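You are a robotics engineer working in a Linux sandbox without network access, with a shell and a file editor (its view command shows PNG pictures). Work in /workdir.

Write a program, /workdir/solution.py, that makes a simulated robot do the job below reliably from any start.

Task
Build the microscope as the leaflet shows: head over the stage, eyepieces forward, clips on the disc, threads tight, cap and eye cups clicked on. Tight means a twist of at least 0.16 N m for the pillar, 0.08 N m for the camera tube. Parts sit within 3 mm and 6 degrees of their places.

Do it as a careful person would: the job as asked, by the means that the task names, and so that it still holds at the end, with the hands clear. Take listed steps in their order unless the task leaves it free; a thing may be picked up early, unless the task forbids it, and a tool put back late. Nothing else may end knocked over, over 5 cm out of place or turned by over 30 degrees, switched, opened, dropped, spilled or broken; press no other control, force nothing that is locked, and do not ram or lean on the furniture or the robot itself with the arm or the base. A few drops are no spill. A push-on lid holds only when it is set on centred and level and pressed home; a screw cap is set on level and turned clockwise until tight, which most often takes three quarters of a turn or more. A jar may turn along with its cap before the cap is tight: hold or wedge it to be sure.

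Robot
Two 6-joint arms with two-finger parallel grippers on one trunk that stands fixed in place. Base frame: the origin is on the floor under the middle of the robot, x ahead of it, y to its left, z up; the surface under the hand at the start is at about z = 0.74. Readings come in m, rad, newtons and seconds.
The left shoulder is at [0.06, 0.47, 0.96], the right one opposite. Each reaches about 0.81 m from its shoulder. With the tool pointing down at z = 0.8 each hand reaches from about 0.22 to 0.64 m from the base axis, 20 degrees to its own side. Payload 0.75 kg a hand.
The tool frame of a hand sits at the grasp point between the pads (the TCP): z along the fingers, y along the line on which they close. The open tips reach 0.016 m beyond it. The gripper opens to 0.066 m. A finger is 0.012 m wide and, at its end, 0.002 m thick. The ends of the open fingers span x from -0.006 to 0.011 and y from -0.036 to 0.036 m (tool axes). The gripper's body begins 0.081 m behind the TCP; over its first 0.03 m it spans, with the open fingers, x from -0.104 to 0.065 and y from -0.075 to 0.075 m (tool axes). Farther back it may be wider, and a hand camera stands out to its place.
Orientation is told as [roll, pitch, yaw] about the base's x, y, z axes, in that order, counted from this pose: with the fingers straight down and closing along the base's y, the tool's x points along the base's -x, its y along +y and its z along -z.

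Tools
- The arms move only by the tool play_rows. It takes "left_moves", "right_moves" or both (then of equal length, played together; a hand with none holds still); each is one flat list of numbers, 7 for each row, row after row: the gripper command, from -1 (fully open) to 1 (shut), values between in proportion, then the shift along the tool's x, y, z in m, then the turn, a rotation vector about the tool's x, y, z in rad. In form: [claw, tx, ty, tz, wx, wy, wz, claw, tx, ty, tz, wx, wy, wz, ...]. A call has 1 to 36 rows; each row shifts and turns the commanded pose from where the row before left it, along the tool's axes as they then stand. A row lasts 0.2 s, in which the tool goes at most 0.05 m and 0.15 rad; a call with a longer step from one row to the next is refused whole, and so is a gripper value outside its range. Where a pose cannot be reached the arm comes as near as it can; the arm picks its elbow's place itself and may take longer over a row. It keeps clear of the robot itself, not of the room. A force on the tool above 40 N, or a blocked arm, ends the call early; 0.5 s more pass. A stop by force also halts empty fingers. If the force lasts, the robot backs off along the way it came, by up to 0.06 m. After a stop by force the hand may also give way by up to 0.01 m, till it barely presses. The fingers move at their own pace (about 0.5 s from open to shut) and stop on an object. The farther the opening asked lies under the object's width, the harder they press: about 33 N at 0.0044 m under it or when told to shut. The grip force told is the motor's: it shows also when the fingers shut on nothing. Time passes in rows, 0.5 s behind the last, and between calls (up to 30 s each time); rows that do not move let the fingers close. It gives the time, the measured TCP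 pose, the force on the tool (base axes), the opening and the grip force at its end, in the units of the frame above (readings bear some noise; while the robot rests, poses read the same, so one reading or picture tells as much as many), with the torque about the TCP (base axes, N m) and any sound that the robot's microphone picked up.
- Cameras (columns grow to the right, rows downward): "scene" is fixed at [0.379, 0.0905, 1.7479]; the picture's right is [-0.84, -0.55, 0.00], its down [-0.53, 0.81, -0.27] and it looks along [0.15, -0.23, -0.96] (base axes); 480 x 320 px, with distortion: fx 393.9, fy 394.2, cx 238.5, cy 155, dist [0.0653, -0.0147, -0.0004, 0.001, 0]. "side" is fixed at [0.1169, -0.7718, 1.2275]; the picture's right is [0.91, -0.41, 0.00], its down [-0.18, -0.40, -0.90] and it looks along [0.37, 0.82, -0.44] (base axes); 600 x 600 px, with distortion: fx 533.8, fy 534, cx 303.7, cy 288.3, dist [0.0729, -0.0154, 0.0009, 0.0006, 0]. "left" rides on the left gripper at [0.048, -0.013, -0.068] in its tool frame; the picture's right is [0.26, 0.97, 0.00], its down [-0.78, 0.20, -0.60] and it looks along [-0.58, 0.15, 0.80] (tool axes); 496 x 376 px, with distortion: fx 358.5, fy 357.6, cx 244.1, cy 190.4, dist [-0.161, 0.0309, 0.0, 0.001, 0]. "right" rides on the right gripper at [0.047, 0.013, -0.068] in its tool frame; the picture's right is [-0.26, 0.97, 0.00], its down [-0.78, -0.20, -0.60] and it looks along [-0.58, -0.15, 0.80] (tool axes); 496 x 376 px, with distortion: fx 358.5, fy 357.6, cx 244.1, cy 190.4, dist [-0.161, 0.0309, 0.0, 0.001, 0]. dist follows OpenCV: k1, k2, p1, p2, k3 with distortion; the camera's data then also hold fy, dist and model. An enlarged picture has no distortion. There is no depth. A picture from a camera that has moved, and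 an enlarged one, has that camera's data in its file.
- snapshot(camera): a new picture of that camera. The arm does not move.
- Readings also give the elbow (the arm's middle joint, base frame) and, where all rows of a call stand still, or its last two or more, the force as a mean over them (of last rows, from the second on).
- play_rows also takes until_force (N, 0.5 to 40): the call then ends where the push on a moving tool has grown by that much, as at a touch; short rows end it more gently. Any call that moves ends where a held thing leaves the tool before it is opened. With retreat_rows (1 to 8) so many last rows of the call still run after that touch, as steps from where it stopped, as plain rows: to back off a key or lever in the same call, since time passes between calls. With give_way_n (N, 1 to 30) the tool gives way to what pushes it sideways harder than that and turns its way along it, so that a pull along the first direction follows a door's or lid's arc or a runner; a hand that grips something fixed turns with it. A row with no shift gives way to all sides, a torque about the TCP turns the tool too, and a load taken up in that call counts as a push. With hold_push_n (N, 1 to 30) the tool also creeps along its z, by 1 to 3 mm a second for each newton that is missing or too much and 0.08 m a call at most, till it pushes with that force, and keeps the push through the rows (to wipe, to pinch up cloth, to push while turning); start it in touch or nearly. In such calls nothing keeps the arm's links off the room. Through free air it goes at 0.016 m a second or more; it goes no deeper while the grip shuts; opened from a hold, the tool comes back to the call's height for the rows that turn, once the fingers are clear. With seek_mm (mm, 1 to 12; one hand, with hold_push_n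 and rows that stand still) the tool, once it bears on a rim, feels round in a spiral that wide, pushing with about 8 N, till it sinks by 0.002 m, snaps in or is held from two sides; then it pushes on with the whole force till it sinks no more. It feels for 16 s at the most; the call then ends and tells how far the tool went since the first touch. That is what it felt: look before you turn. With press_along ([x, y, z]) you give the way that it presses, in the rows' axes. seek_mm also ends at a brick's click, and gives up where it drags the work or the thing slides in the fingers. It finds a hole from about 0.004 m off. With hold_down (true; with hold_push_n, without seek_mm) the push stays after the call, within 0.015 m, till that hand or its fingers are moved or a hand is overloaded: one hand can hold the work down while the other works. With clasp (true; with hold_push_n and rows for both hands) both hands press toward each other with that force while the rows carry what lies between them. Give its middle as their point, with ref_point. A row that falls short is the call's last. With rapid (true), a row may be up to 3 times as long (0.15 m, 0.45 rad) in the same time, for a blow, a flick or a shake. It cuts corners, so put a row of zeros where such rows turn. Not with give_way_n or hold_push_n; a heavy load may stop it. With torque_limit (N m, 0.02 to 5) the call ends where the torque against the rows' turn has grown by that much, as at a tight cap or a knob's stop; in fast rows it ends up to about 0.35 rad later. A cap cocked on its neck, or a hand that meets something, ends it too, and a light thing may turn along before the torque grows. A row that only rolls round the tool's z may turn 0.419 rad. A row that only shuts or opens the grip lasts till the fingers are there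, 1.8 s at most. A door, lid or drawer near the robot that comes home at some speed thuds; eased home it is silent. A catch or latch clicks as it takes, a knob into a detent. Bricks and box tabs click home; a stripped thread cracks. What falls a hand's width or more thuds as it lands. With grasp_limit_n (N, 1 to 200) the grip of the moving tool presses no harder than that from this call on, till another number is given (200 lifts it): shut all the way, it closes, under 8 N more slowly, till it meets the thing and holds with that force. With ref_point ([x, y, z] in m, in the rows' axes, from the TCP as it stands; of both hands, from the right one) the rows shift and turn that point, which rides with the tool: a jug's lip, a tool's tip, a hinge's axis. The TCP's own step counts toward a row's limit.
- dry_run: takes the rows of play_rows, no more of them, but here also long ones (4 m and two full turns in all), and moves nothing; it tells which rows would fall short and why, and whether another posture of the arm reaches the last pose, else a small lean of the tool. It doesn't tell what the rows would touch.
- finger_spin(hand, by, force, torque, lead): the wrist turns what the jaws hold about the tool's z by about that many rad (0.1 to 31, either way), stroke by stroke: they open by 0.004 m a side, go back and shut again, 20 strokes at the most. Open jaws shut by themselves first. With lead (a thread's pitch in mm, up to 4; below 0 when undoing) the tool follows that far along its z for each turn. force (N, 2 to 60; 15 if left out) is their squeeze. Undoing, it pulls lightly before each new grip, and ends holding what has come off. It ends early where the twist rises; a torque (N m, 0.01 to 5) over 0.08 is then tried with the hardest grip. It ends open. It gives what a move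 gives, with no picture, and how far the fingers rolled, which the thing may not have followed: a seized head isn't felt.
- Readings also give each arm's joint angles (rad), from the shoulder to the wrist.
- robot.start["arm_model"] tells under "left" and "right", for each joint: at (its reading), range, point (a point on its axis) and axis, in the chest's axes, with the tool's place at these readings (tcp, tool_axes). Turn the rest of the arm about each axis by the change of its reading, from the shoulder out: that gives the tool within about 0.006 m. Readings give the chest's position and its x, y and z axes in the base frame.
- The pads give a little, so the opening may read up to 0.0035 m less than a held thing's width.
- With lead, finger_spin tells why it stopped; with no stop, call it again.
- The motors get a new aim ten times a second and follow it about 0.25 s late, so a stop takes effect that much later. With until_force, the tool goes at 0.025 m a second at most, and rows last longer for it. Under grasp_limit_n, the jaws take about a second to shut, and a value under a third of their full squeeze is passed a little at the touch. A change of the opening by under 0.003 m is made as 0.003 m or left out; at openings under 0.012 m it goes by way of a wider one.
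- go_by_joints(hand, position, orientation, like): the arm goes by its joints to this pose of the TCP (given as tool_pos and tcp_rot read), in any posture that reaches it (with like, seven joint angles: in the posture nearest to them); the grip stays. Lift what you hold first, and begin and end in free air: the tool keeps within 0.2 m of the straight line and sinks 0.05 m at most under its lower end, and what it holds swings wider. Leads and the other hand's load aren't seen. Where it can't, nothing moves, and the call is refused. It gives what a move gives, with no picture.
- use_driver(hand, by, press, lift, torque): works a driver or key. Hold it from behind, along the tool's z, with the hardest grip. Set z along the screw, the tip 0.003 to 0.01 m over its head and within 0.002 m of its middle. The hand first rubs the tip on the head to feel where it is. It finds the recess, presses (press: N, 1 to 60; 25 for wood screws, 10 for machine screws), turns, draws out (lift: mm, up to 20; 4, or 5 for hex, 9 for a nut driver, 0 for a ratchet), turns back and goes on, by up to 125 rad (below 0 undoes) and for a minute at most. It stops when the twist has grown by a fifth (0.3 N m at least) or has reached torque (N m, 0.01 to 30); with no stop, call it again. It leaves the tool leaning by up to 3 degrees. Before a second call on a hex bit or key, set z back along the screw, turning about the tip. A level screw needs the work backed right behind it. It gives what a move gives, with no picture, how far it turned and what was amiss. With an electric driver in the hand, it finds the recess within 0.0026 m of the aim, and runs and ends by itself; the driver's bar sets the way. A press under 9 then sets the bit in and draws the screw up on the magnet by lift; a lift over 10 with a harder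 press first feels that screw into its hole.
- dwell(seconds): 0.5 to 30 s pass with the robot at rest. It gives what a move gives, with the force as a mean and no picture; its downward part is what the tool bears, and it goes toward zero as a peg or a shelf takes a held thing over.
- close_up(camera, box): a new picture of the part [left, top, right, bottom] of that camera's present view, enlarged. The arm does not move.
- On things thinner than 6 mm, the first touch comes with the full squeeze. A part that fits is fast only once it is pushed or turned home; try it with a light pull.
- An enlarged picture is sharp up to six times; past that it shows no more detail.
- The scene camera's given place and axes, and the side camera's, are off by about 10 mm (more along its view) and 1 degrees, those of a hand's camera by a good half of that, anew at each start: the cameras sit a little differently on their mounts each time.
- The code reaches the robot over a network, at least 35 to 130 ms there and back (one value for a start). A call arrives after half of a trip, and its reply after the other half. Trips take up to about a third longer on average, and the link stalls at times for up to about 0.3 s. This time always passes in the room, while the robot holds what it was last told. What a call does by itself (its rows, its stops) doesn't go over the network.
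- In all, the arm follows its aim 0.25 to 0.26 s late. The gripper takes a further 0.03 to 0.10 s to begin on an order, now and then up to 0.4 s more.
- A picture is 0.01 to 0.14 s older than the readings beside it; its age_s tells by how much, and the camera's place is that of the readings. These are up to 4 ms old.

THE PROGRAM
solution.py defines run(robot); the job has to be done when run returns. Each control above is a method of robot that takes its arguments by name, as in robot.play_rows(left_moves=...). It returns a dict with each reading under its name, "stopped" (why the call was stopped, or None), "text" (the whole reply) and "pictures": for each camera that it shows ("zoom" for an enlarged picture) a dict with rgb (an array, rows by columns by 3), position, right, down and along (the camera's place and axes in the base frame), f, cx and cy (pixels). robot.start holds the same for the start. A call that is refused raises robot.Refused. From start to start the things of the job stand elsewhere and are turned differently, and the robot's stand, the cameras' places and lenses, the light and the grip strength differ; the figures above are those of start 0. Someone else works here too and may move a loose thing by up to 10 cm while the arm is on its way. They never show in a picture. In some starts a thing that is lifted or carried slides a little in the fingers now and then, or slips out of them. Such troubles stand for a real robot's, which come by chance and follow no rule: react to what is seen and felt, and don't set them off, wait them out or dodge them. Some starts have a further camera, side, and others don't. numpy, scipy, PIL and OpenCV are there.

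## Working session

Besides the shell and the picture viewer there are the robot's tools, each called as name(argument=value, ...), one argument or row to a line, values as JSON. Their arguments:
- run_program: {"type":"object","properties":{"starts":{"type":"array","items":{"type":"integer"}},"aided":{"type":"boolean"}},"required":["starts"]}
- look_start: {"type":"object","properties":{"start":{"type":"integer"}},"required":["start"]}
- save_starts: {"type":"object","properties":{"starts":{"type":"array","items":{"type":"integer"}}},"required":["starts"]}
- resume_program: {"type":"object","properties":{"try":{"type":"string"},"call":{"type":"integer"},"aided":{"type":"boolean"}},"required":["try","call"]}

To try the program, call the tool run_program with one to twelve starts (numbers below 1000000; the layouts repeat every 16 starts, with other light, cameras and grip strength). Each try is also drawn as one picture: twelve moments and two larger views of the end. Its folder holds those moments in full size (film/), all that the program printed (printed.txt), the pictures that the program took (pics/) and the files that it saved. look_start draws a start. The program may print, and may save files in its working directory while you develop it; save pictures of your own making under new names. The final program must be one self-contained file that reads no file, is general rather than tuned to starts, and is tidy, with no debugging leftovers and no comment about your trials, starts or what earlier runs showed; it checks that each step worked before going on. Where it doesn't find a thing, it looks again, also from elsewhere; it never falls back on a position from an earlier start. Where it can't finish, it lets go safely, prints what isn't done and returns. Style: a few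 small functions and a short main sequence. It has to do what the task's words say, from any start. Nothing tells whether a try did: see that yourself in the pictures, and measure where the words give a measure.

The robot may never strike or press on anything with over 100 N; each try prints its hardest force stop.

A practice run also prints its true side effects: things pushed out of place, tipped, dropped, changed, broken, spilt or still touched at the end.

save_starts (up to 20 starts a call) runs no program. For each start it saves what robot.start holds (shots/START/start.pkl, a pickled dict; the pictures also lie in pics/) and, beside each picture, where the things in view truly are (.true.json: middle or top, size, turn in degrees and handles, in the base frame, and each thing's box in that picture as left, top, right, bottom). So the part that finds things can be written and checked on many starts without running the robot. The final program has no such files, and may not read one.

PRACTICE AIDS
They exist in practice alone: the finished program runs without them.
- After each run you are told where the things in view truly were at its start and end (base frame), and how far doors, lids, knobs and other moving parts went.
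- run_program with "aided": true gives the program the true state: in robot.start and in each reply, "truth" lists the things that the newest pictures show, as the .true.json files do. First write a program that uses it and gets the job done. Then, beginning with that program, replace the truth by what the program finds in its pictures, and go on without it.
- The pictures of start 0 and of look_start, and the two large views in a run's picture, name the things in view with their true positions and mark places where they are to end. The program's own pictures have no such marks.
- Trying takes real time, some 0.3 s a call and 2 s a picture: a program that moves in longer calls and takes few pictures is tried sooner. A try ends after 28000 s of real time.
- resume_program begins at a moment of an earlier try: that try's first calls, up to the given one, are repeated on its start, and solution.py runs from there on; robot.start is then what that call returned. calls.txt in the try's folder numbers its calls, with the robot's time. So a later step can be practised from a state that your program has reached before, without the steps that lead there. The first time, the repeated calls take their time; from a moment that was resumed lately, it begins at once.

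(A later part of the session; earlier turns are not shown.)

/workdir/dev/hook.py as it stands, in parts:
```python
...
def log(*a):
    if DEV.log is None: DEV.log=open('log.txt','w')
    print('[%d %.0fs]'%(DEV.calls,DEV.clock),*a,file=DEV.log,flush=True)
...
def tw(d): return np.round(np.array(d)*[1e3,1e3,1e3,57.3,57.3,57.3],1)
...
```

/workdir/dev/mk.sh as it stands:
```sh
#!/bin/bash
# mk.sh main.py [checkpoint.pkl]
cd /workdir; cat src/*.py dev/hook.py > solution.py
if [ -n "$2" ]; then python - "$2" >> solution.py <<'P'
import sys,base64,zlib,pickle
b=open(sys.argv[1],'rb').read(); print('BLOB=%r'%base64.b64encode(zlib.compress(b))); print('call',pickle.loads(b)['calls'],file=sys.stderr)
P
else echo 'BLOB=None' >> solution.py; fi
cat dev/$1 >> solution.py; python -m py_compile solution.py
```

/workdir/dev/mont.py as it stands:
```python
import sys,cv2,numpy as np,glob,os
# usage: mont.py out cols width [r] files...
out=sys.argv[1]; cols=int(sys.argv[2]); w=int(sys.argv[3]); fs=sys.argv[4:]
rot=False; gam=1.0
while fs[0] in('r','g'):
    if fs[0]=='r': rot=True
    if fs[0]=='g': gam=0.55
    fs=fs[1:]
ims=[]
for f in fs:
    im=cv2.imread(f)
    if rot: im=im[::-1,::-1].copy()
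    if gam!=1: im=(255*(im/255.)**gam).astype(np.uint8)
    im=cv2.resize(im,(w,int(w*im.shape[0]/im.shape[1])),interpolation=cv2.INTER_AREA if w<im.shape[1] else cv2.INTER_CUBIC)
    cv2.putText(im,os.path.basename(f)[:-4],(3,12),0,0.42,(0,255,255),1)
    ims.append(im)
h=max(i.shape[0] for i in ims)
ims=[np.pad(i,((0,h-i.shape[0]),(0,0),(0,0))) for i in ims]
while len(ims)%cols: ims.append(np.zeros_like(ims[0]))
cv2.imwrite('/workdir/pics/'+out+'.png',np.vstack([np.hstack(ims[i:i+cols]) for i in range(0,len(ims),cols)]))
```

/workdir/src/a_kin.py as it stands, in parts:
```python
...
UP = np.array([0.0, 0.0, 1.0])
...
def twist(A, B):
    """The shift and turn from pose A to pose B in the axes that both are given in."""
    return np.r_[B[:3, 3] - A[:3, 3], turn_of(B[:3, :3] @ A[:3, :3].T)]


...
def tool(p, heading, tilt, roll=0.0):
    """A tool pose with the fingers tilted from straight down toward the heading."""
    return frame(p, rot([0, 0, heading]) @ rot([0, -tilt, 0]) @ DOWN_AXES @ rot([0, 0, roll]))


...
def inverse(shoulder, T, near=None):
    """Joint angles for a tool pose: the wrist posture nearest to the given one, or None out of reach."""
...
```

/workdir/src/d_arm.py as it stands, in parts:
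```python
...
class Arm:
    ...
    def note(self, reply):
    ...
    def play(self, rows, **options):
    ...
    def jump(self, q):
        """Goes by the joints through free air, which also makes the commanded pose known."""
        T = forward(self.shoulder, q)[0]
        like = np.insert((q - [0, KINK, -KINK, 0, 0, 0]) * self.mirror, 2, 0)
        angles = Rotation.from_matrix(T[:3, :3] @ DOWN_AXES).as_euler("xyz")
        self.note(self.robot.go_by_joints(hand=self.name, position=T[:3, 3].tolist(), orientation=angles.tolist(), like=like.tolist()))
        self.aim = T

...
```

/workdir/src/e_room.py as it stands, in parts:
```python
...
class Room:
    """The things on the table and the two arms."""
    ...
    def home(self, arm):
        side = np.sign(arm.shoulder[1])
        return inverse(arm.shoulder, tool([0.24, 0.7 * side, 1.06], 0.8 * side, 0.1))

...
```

```bash
cd /workdir; cut -c1-170 runs/011_start4/log.txt | head -64; python dev/mont.py a 5 380 runs/011_start4/v0*.jpg
```

```text
[3 6s] ['base', 'disc', 'clip', 'clip', 'collar', 'arm', 'head', 'eyepiece', 'eyepiece', 'camera', 'pillar', 'cap', 'cup', 'cup', 'tube', 'cradle', 'foot']
[5 12s] left misfit [0.09]
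[7 15s] left misfit [0.23 0.19]
[9 18s] left misfit [0.39 0.19 0.23]
[11 23s] left misfit [0.46 0.18 0.26 0.29]
[13 26s] left misfit [0.55 0.26 0.14 0.29 0.33]
[15 31s] left misfit [0.54 0.26 0.27 0.26 0.22 0.16]
[17 39s] left misfit [0.54 0.25 0.32 0.31 0.25 0.17 0.45]
[19 45s] left misfit [0.55 0.37 0.31 0.28 0.19 0.19 0.49 0.36]
[21 52s] left misfit [0.57 0.36 0.32 0.29 0.18 0.2  0.49 0.35 0.27]
[21 52s] errors [ 0.39 -0.33 -0.31 -1.62  0.6   2.47  0.    0.02  0.11  0.01] [3.4 0.3 0.4] [ -0.8  -2.  -11.9   0.3   0.    0.2]
[21 52s] mount change [ -5.1  -1.3 -10.6  -0.1  -0.2  -0. ] net [ 4.3 -0.7 -1.3  0.3  0.2  0.2]
[21 52s] cpu 4.656978821999999
[24 64s] right misfit [0.14]
[26 66s] right misfit [0.09 0.23]
[28 69s] right misfit [0.14 0.29 0.15]
[30 76s] right misfit [0.24 0.17 0.25 0.3 ]
[32 79s] right misfit [0.24 0.2  0.24 0.44 0.26]
[34 83s] right misfit [0.19 0.37 0.28 0.6  0.24 0.33]
[36 90s] right misfit [0.26 0.38 0.25 0.67 0.24 0.27 0.19]
[38 94s] right misfit [0.52 0.43 0.48 0.91 0.14 0.39 0.57 1.78]
[40 100s] right misfit [0.59 0.35 0.58 0.81 0.12 0.34 0.5  1.96 0.29]
[40 100s] errors [-1.25 -0.65  0.34  4.64  3.22 -2.55 -0.    0.01 -0.07 -0.38] [13.3 -6.  -4.8] [ 4.1  6.7  1.2  0.4  0.7 -0.2]
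[40 100s] mount change [ 0.6  7.   3.   0.3  0.6 -0.4] net [ 3.5 -0.2 -1.8  0.1  0.1  0.1]
[40 100s] cpu 4.238639001999999
[40 100s] CHECKPOINT cal call 40
[41 105s] arrive [ 2.3  0.  -2.6  0.2 -0.   0.3]
[42 106s]   nudge [ 1.5  0.   0.   0.1 -0.   0.2] [-1.  1. -1.  1. -1. -1.] [-0.09  0.04 -0.27 -0.3   0.03 -0.15  0.21  0.45  0.13  0.21  0.33  0.31]
[43 106s]   nudge [ 0.8  0.5  1.4  0.1 -0.   0.3] [-1.  1. -1.  1. -1. -1.] [-0.09  0.07 -0.27 -0.42  0.03 -0.15  0.24  0.45  0.25  0.21  0.32  0.43]
[44 107s]   nudge [-0.4  0.4  0.5 -0.  -0.1  0.1] [-1.  1. -1.  1.  1. -1.] [-0.09  0.1  -0.27 -0.39 -0.   -0.15  0.21  0.45  0.28  0.21  0.32  0.42]
[45 108s]   nudge [ 0.3 -0.7 -0.1  0.2  0.  -0.3] [ 1.  1. -1. -1.  1. -1.] [-0.07  0.1  -0.27 -0.39 -0.01 -0.15  0.21  0.45  0.27  0.21  0.32  0.37]
[46 109s]   nudge [ 0.5 -0.9 -0.1  0.2 -0.  -0.1] [ 1.  1. -1. -1.  1.  1.] [-0.04  0.11 -0.27 -0.39 -0.03 -0.17  0.21  0.45  0.25  0.21  0.32  0.37]
[47 110s]   nudge [-0.8  0.7  0.1  0.2 -0.1  0. ] [-1.  1. -1. -1.  1.  1.] [-0.04  0.12 -0.27 -0.39 -0.04 -0.23  0.17  0.45  0.25  0.24  0.32  0.37]
[48 110s]   down [-0.2 -0.8 -1.5 -0.   0.1  0. ] [1.  0.3 1.8]
[49 111s]   down [1.  0.2 0.2 0.  0.1 0.1] [1.2 1.2 1. ]
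[50 112s]   down [ 0.  -0.7  0.7 -0.  -0.1 -0.1] [-2.6 -3.6  0.3]
[51 113s]   down [-0.7 -1.1 -1.5 -0.1  0.2 -0.2] [0.1 1.2 0.8]
[52 114s]   down [-0.2  0.1 -0.7 -0.2  0.3 -0.1] [0.4 1.3 1.6]
[53 114s]   down [ 0.3  0.6  1.3  0.2 -0.4  0.2] [-3.2 -3.   0.9]
[54 115s]   down [-0.9 -0.2 -1.3 -0.2  0.   0.4] [0.2 0.4 1.6]
[55 116s]   down [-0.1 -0.4 -0.7 -0.  -0.   0. ] [-0.8  0.7  1.2]
[56 117s]   up [-0.5  1.6  0.5 -0.3 -0.   0. ]
[57 119s] arrive [ 0.1  0.4  1.2 -0.  -0.3  0.2]
[58 120s]   nudge [-0.2  0.7  0.7  0.4 -0.   0.2] [ 1.  1. -1. -1.  1.  1.] [ 0.02  0.15 -0.34 -0.2  -0.06  0.05  0.06  0.32  0.35  0.04  0.28  0.21]
[59 120s]   nudge [-0.9 -1.1 -1.2  0.2 -0.3  0.2] [ 1.  1. -1.  1.  1. -1.] [ 0.01  0.24 -0.34 -0.08  0.02  0.05  0.06  0.32  0.04  0.04  0.28  0.1 ]
[60 121s]   nudge [-0.9  0.6  0.4  0.5 -0.2  0.5] [ 1.  1.  1. -1.  1.  1.] [-0.01  0.25 -0.28 -0.08 -0.01  0.16  0.06  0.32  0.04 -0.06  0.28  0.1 ]
[61 122s]   nudge [ 0.8  0.   1.1  0.9 -0.4  0.4] [ 1.  1. -1.  1.  1. -1.] [ 0.02  0.28 -0.28 -0.06  0.07  0.16  0.06  0.32  0.03 -0.06  0.28  0.06]
[62 123s]   nudge [ 0.4 -1.4 -0.7  0.7 -0.4  0.3] [ 1.  1. -1.  1. -1.  1.] [ 0.05  0.28 -0.28  0.05  0.07  0.05  0.06  0.32 -0.1  -0.06  0.33  0.06]
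[63 124s]   nudge [ 0.3 -1.4 -0.3  0.4 -0.3  0.4] [-1.  1.  1. -1. -1.  1.] [ 0.05  0.29 -0.32  0.05  0.07  0.11  0.1   0.32 -0.1  -0.08  0.31  0.06]
[64 125s]   down [ 0.2 -1.2 -1.   0.2 -0.2  0.2] [1.  1.1 2. ]
[65 126s]   down [ 1.   0.5  1.7 -0.2 -0.5 -0.2] [0.  0.8 0.7]
[66 126s]   down [-0.5  1.5 -0.8  0.  -0.   0.2] [-3.5 -4.5  1.1]
[67 127s]   down [ 0.4 -0.1  0.9  0.  -0.3 -0. ] [-2.9 -4.1  1.2]
[68 128s]   down [ 0.2 -1.4 -1.5 -0.2  0.1 -0.2] [1.  0.8 1.4]
[69 129s]   down [ 0.1 -0.5 -0.1 -0.1  0.1  0. ] [1.7 0.9 2.1]
[70 130s]   down [ 0.7  0.1  0.5 -0.1  0.2 -0.1] [0.8 0.1 1.2]
[71 130s]   down [ 2.5  0.   2.6  0.2 -0.4 -0.4] [-3.4 -3.1  1.8]
[72 132s]   up [ 2.  -0.6  0.7  0.1 -0.4 -0.4]
[73 134s] arrive [-4.5 -1.5 -0.5 -0.2  0.4  0.3]
[74 135s]   nudge [-1.3  1.1 -0.3  0.2  0.   0.3] [ 1. -1.  1.  1.  1. -1.] [-0.05  0.08 -0.54  0.19  0.13 -0.01  0.08  0.53  0.18  0.08  0.22 -0.09]
[75 136s]   nudge [-0.5  1.1 -0.9  0.1  0.1  0.1] [ 1. -1.  1.  1. -1. -1.] [-0.07  0.08 -0.5   0.16  0.13 -0.01  0.08  0.4   0.18  0.08  0.27 -0.07]
[76 136s]   nudge [-0.1  0.5 -1.2  0.   0.1  0. ] [ 1. -1.  1.  1. -1. -1.] [-0.07  0.08 -0.64  0.15  0.13 -0.01  0.08  0.38  0.18  0.08  0.4  -0.06]
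[77 137s]   nudge [-0.   0.1 -1.3 -0.1  0.1 -0. ] [ 1. -1.  1.  1. -1. -1.] [-0.06  0.08 -0.81  0.13  0.13 -0.01  0.08  0.38  0.18  0.08  0.53 -0.05]
[78 138s]   nudge [ 0.7  0.1 -0.4 -0.1  0.2 -0.1] [ 1. -1.  1.  1. -1. -1.] [-0.02  0.08 -0.87  0.1   0.13 -0.01  0.08  0.38  0.18  0.08  0.59 -0.04]
```

View /workdir/pics/a.png

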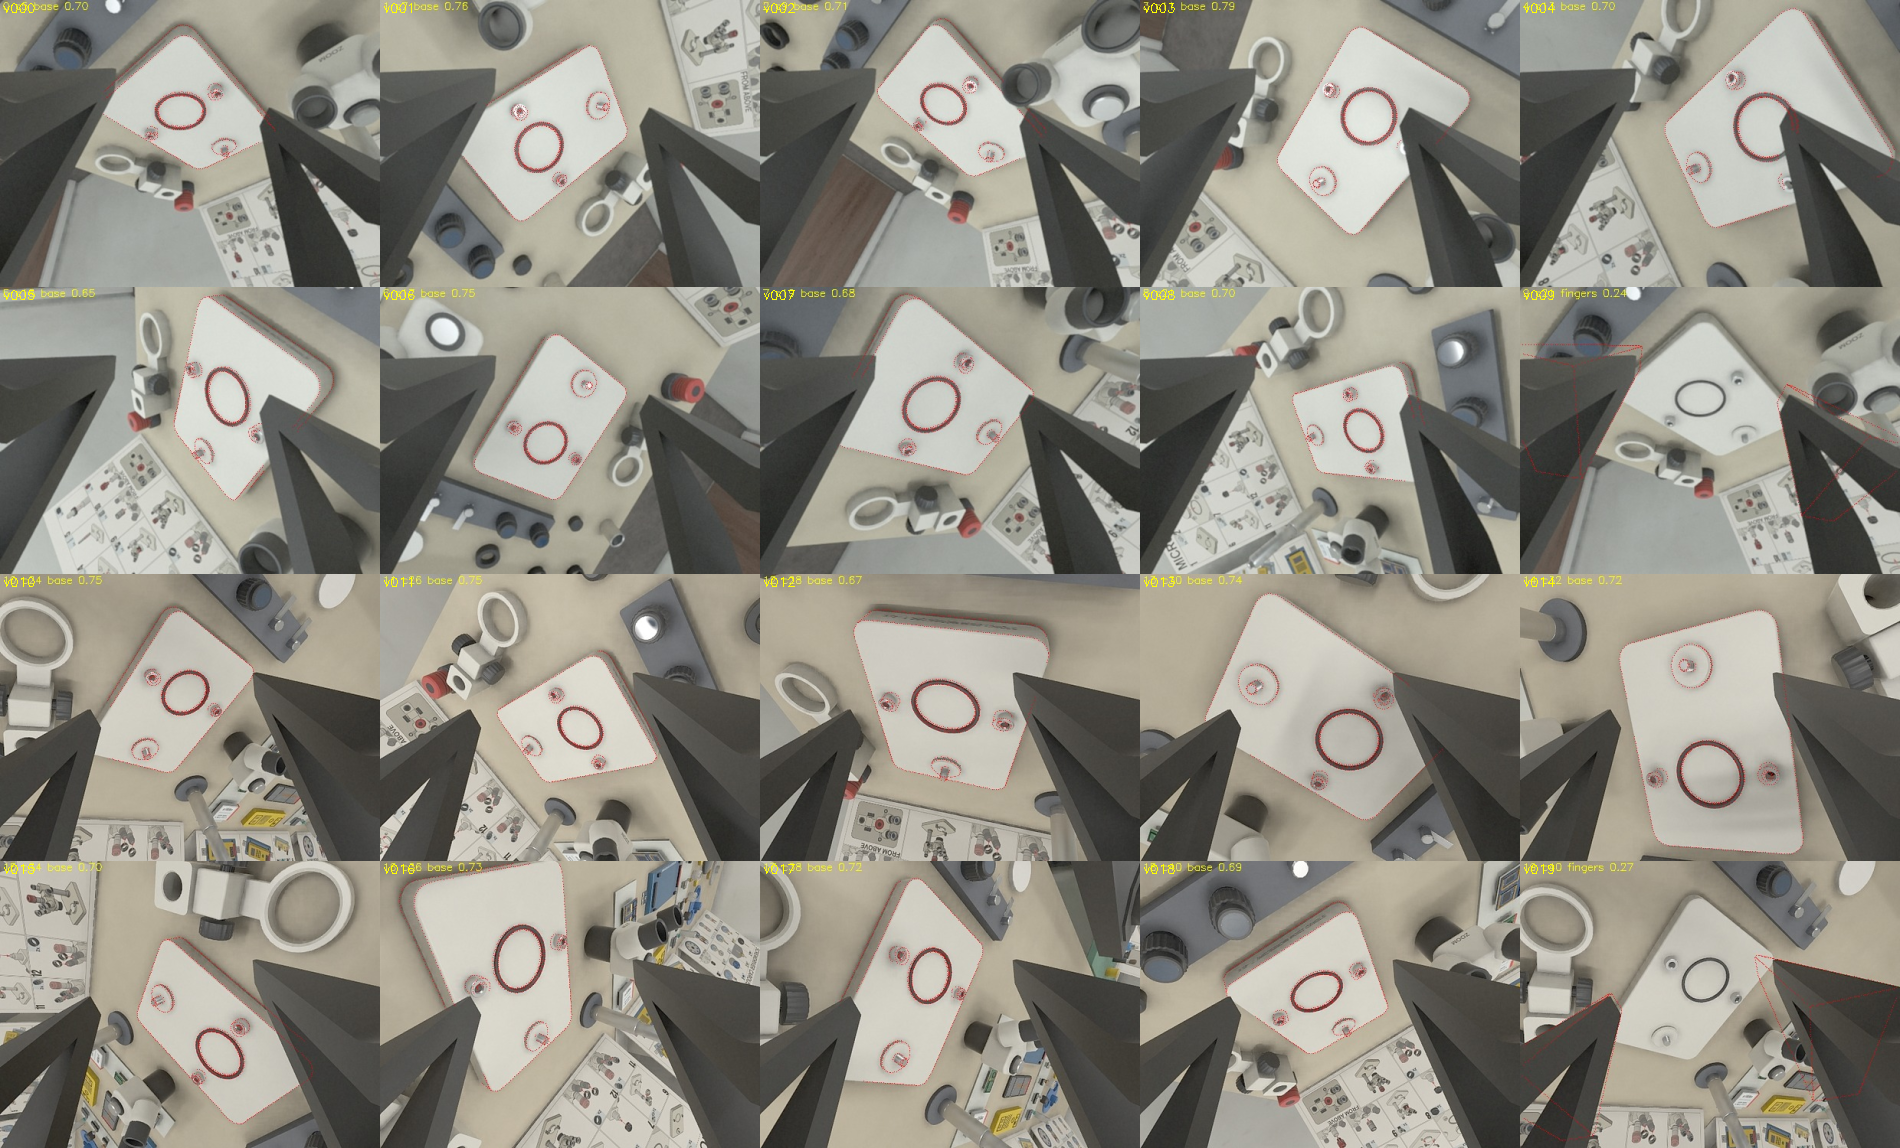

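```bash
cd /workdir; cat > dev/m2.py <<'E'
def main(robot):
    room=Room(robot); a=room.arms[0]; room.arms[1].jump(room.home(room.arms[1]))
    for T in(tool([.5,-.06,.98],.6,.6),):
        a.jump(inverse(a.shoulder,T))
        def series(tag,step,rows=1,n=16,tail=0,**kw):
            E=[];Q=[]
            for i in range(n):
                a.play([[-1,*(a.aim[:3,:3].T@[0,0,-step]),0,0,0]]*rows+[[-1,0,0,0,0,0,0]]*tail,**kw); E.append(twist(a.aim,a.reading)); Q.append(a.q-inverse(a.shoulder,a.aim))
            E=np.array(E)[2:]; Q=np.array(Q)[2:]
            log(tag,'mean',tw(E.mean(0)),'std',np.diff(E,axis=0).std(0)/1.41*[1e3,1e3,1e3,57,57,57],'q',np.degrees(Q.mean(0)),np.degrees(Q.std(0)))
        series('3mm',.003,n=10); series('zero',0); series('1e-6',1e-6); series('.2mm',.0002); series('1mm',.001); series('5x.2mm',.0002,5); series('1mm+3 zero',.001,1,tail=3)
        series('1mm until',.001,1,until_force=30)
        for i in range(8):
            a.note(robot.dwell(seconds=2)); log(tw(twist(a.aim,a.reading)))
        for i in range(8):
            a.note(robot.play_rows(right_moves=[-1,0,0,0,0,0,0],hold_push_n=2,press_along=list(a.reading[:3,:3].T@-UP))); log('push',tw(twist(a.aim,a.reading)))
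            if a.reading[2,3]<.83: break
    r=robot.close_up(camera='right',box=a.picture_box); log(list(r.keys()))
E
dev/mk.sh m2.py
```

```text
(no output)
```

run_program(
  starts=[4],
  aided=true,
)

```text
start 4: the program ran to its end; ended at 149 s after 141 calls; force stops 0; side effects: none; picture: runs/012_start4/film.png
truly, at the start (base frame, m): microscope base middle [0.507, -0.052, 0.759], turned -94.0 degrees; stage disc middle [0.266, 0.066, 0.744], turned -88.0 degrees; stage clip middle [0.339, 0.054, 0.759], turned 174.0 degrees; stage clip middle [0.335, 0.008, 0.759], turned 174.0 degrees; stop collar middle [0.266, -0.06, 0.747], turned -91.0 degrees; focus arm middle [0.532, -0.208, 0.766], turned -76.0 degrees; microscope head middle [0.523, 0.112, 0.8], turned -93.0 degrees; eyepiece middle [0.345, -0.051, 0.765], turned -96.0 degrees; eyepiece middle [0.339, -0.111, 0.765], turned -96.0 degrees; microscope camera middle [0.656, -0.223, 0.767], turned -93.0 degrees; pillar middle [0.661, 0.095, 0.837], turned -53.0 degrees; pillar cap middle [0.359, -0.184, 0.748], turned -83.0 degrees; eye cup middle [0.239, -0.165, 0.748], turned -67.0 degrees; eye cup middle [0.253, -0.246, 0.748], turned -98.0 degrees; camera tube middle [0.367, -0.259, 0.762], turned -97.0 degrees; eyepiece rest middle [0.347, -0.031, 0.748], turned -96.0 degrees
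truly, at the end (base frame, m): microscope base middle [0.507, -0.052, 0.759], turned -94.0 degrees; stage disc middle [0.266, 0.066, 0.744], turned -88.0 degrees; stage clip middle [0.339, 0.054, 0.759], turned 174.0 degrees; stage clip middle [0.335, 0.008, 0.759], turned 174.0 degrees; stop collar middle [0.266, -0.06, 0.747], turned -91.0 degrees; focus arm middle [0.532, -0.208, 0.766], turned -76.0 degrees; microscope head middle [0.523, 0.112, 0.8], turned -93.0 degrees; eyepiece middle [0.345, -0.051, 0.765], turned -96.0 degrees; eyepiece middle [0.339, -0.111, 0.765], turned -96.0 degrees; microscope camera middle [0.656, -0.223, 0.767], turned -93.0 degrees; pillar middle [0.661, 0.095, 0.837], turned -53.0 degrees; pillar cap middle [0.359, -0.184, 0.748], turned -83.0 degrees; eye cup middle [0.239, -0.165, 0.748], turned -67.0 degrees; eye cup middle [0.253, -0.246, 0.748], turned -98.0 degrees; camera tube middle [0.367, -0.259, 0.762], turned -97.0 degrees; eyepiece rest middle [0.347, -0.031, 0.748], turned -96.0 degrees
```

```bash
cd /workdir; cut -c1-260 runs/012_start4/log.txt
```

```text
[12 12s] 3mm mean [-0.3 -0.7 -3.1 -0.5  0.3 -0.1] std [0.16 0.23 0.41 0.04 0.05 0.04] q [ 0.04  0.32 -0.14 -0.26  0.45  0.21] [0.01 0.07 0.09 0.04 0.08 0.07]
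[28 25s] zero mean [-0.8 -1.1 -6.7 -0.8  0.5 -0.1] std [0.06 0.11 0.06 0.02 0.03 0.01] q [ 0.05  0.57  0.02 -0.34  0.37  0.26] [0.01 0.05 0.08 0.04 0.04 0.04]
[44 37s] 1e-6 mean [-1.1 -1.5 -9.5 -1.   0.7 -0.2] std [0.02 0.04 0.06 0.01 0.01 0.02] q [ 0.05  0.76  0.17 -0.36  0.31  0.28] [0.01 0.03 0.04 0.02 0.04 0.03]
[60 50s] .2mm mean [-1.1 -1.  -9.4 -0.9  0.7 -0.1] std [0.07 0.12 0.1  0.04 0.03 0.04] q [ 0.06  0.79  0.1  -0.32  0.33  0.23] [0.01 0.01 0.04 0.02 0.09 0.04]
[76 62s] 1mm mean [-0.4 -0.3 -4.1 -0.6  0.4 -0.1] std [0.15 0.15 0.37 0.06 0.04 0.04] q [ 0.07  0.47 -0.23 -0.3   0.47  0.26] [0.03 0.09 0.09 0.04 0.1  0.04]
[92 88s] 5x.2mm mean [-0.3  0.1 -5.8 -0.6  0.5 -0.1] std [0.13 0.2  0.48 0.04 0.06 0.04] q [ 0.07  0.72 -0.36 -0.24  0.46  0.24] [0.03 0.18 0.09 0.04 0.08 0.05]
[108 110s] 1mm+3 zero mean [ 0.8  0.6 -6.  -0.6  0.4 -0.2] std [0.13 0.16 0.25 0.03 0.05 0.03] q [ 0.05  0.93 -0.66 -0.27  0.47  0.25] [0.01 0.04 0.07 0.06 0.07 0.09]
[124 122s] 1mm until mean [ 0.6  0.2 -5.1 -0.5  0.3 -0.1] std [0.23 0.16 0.37 0.05 0.03 0.04] q [ 0.04  0.77 -0.54 -0.32  0.42  0.27] [0.01 0.05 0.1  0.06 0.05 0.09]
[125 125s] [ 0.  -0.2 -6.4 -0.6  0.4 -0. ]
[126 127s] [-0.3 -0.5 -7.5 -0.7  0.5 -0.1]
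[127 130s] [-0.6 -0.9 -8.6 -0.8  0.5 -0.1]
[128 133s] [-0.8 -1.2 -9.3 -0.8  0.6 -0.1]
[129 135s] [ -1.1  -1.  -10.1  -0.8   0.6  -0.1]
[130 138s] [ -1.2  -1.2 -10.6  -1.    0.7  -0.2]
[131 140s] [ -1.2  -1.1 -11.   -1.    0.7  -0.1]
[132 143s] [ -1.2  -1.1 -11.4  -1.    0.7  -0.1]
[133 144s] push [ -1.1  -0.9 -11.4  -1.    0.7  -0.2]
[134 144s] push [ -1.   -0.8 -11.5  -0.8   0.6  -0.1]
[135 145s] push [ -0.8  -0.7 -11.5  -0.8   0.5  -0.1]
[136 146s] push [ -0.3  -1.  -11.2  -0.6   0.5  -0.2]
[137 147s] push [ -0.4  -1.1 -12.3  -0.6   0.5  -0.2]
[138 148s] push [ -0.1  -0.6 -13.8  -0.6   0.4  -0.1]
[139 148s] push [  0.1  -0.2 -13.8  -0.5   0.3  -0.1]
[140 149s] push [ -0.1  -0.4 -15.7  -0.6   0.4  -0.1]
[141 149s] ['stopped', 'text', '0.87 times; it has an f, cx and cy of its own', 'truth', 'pictures']
```

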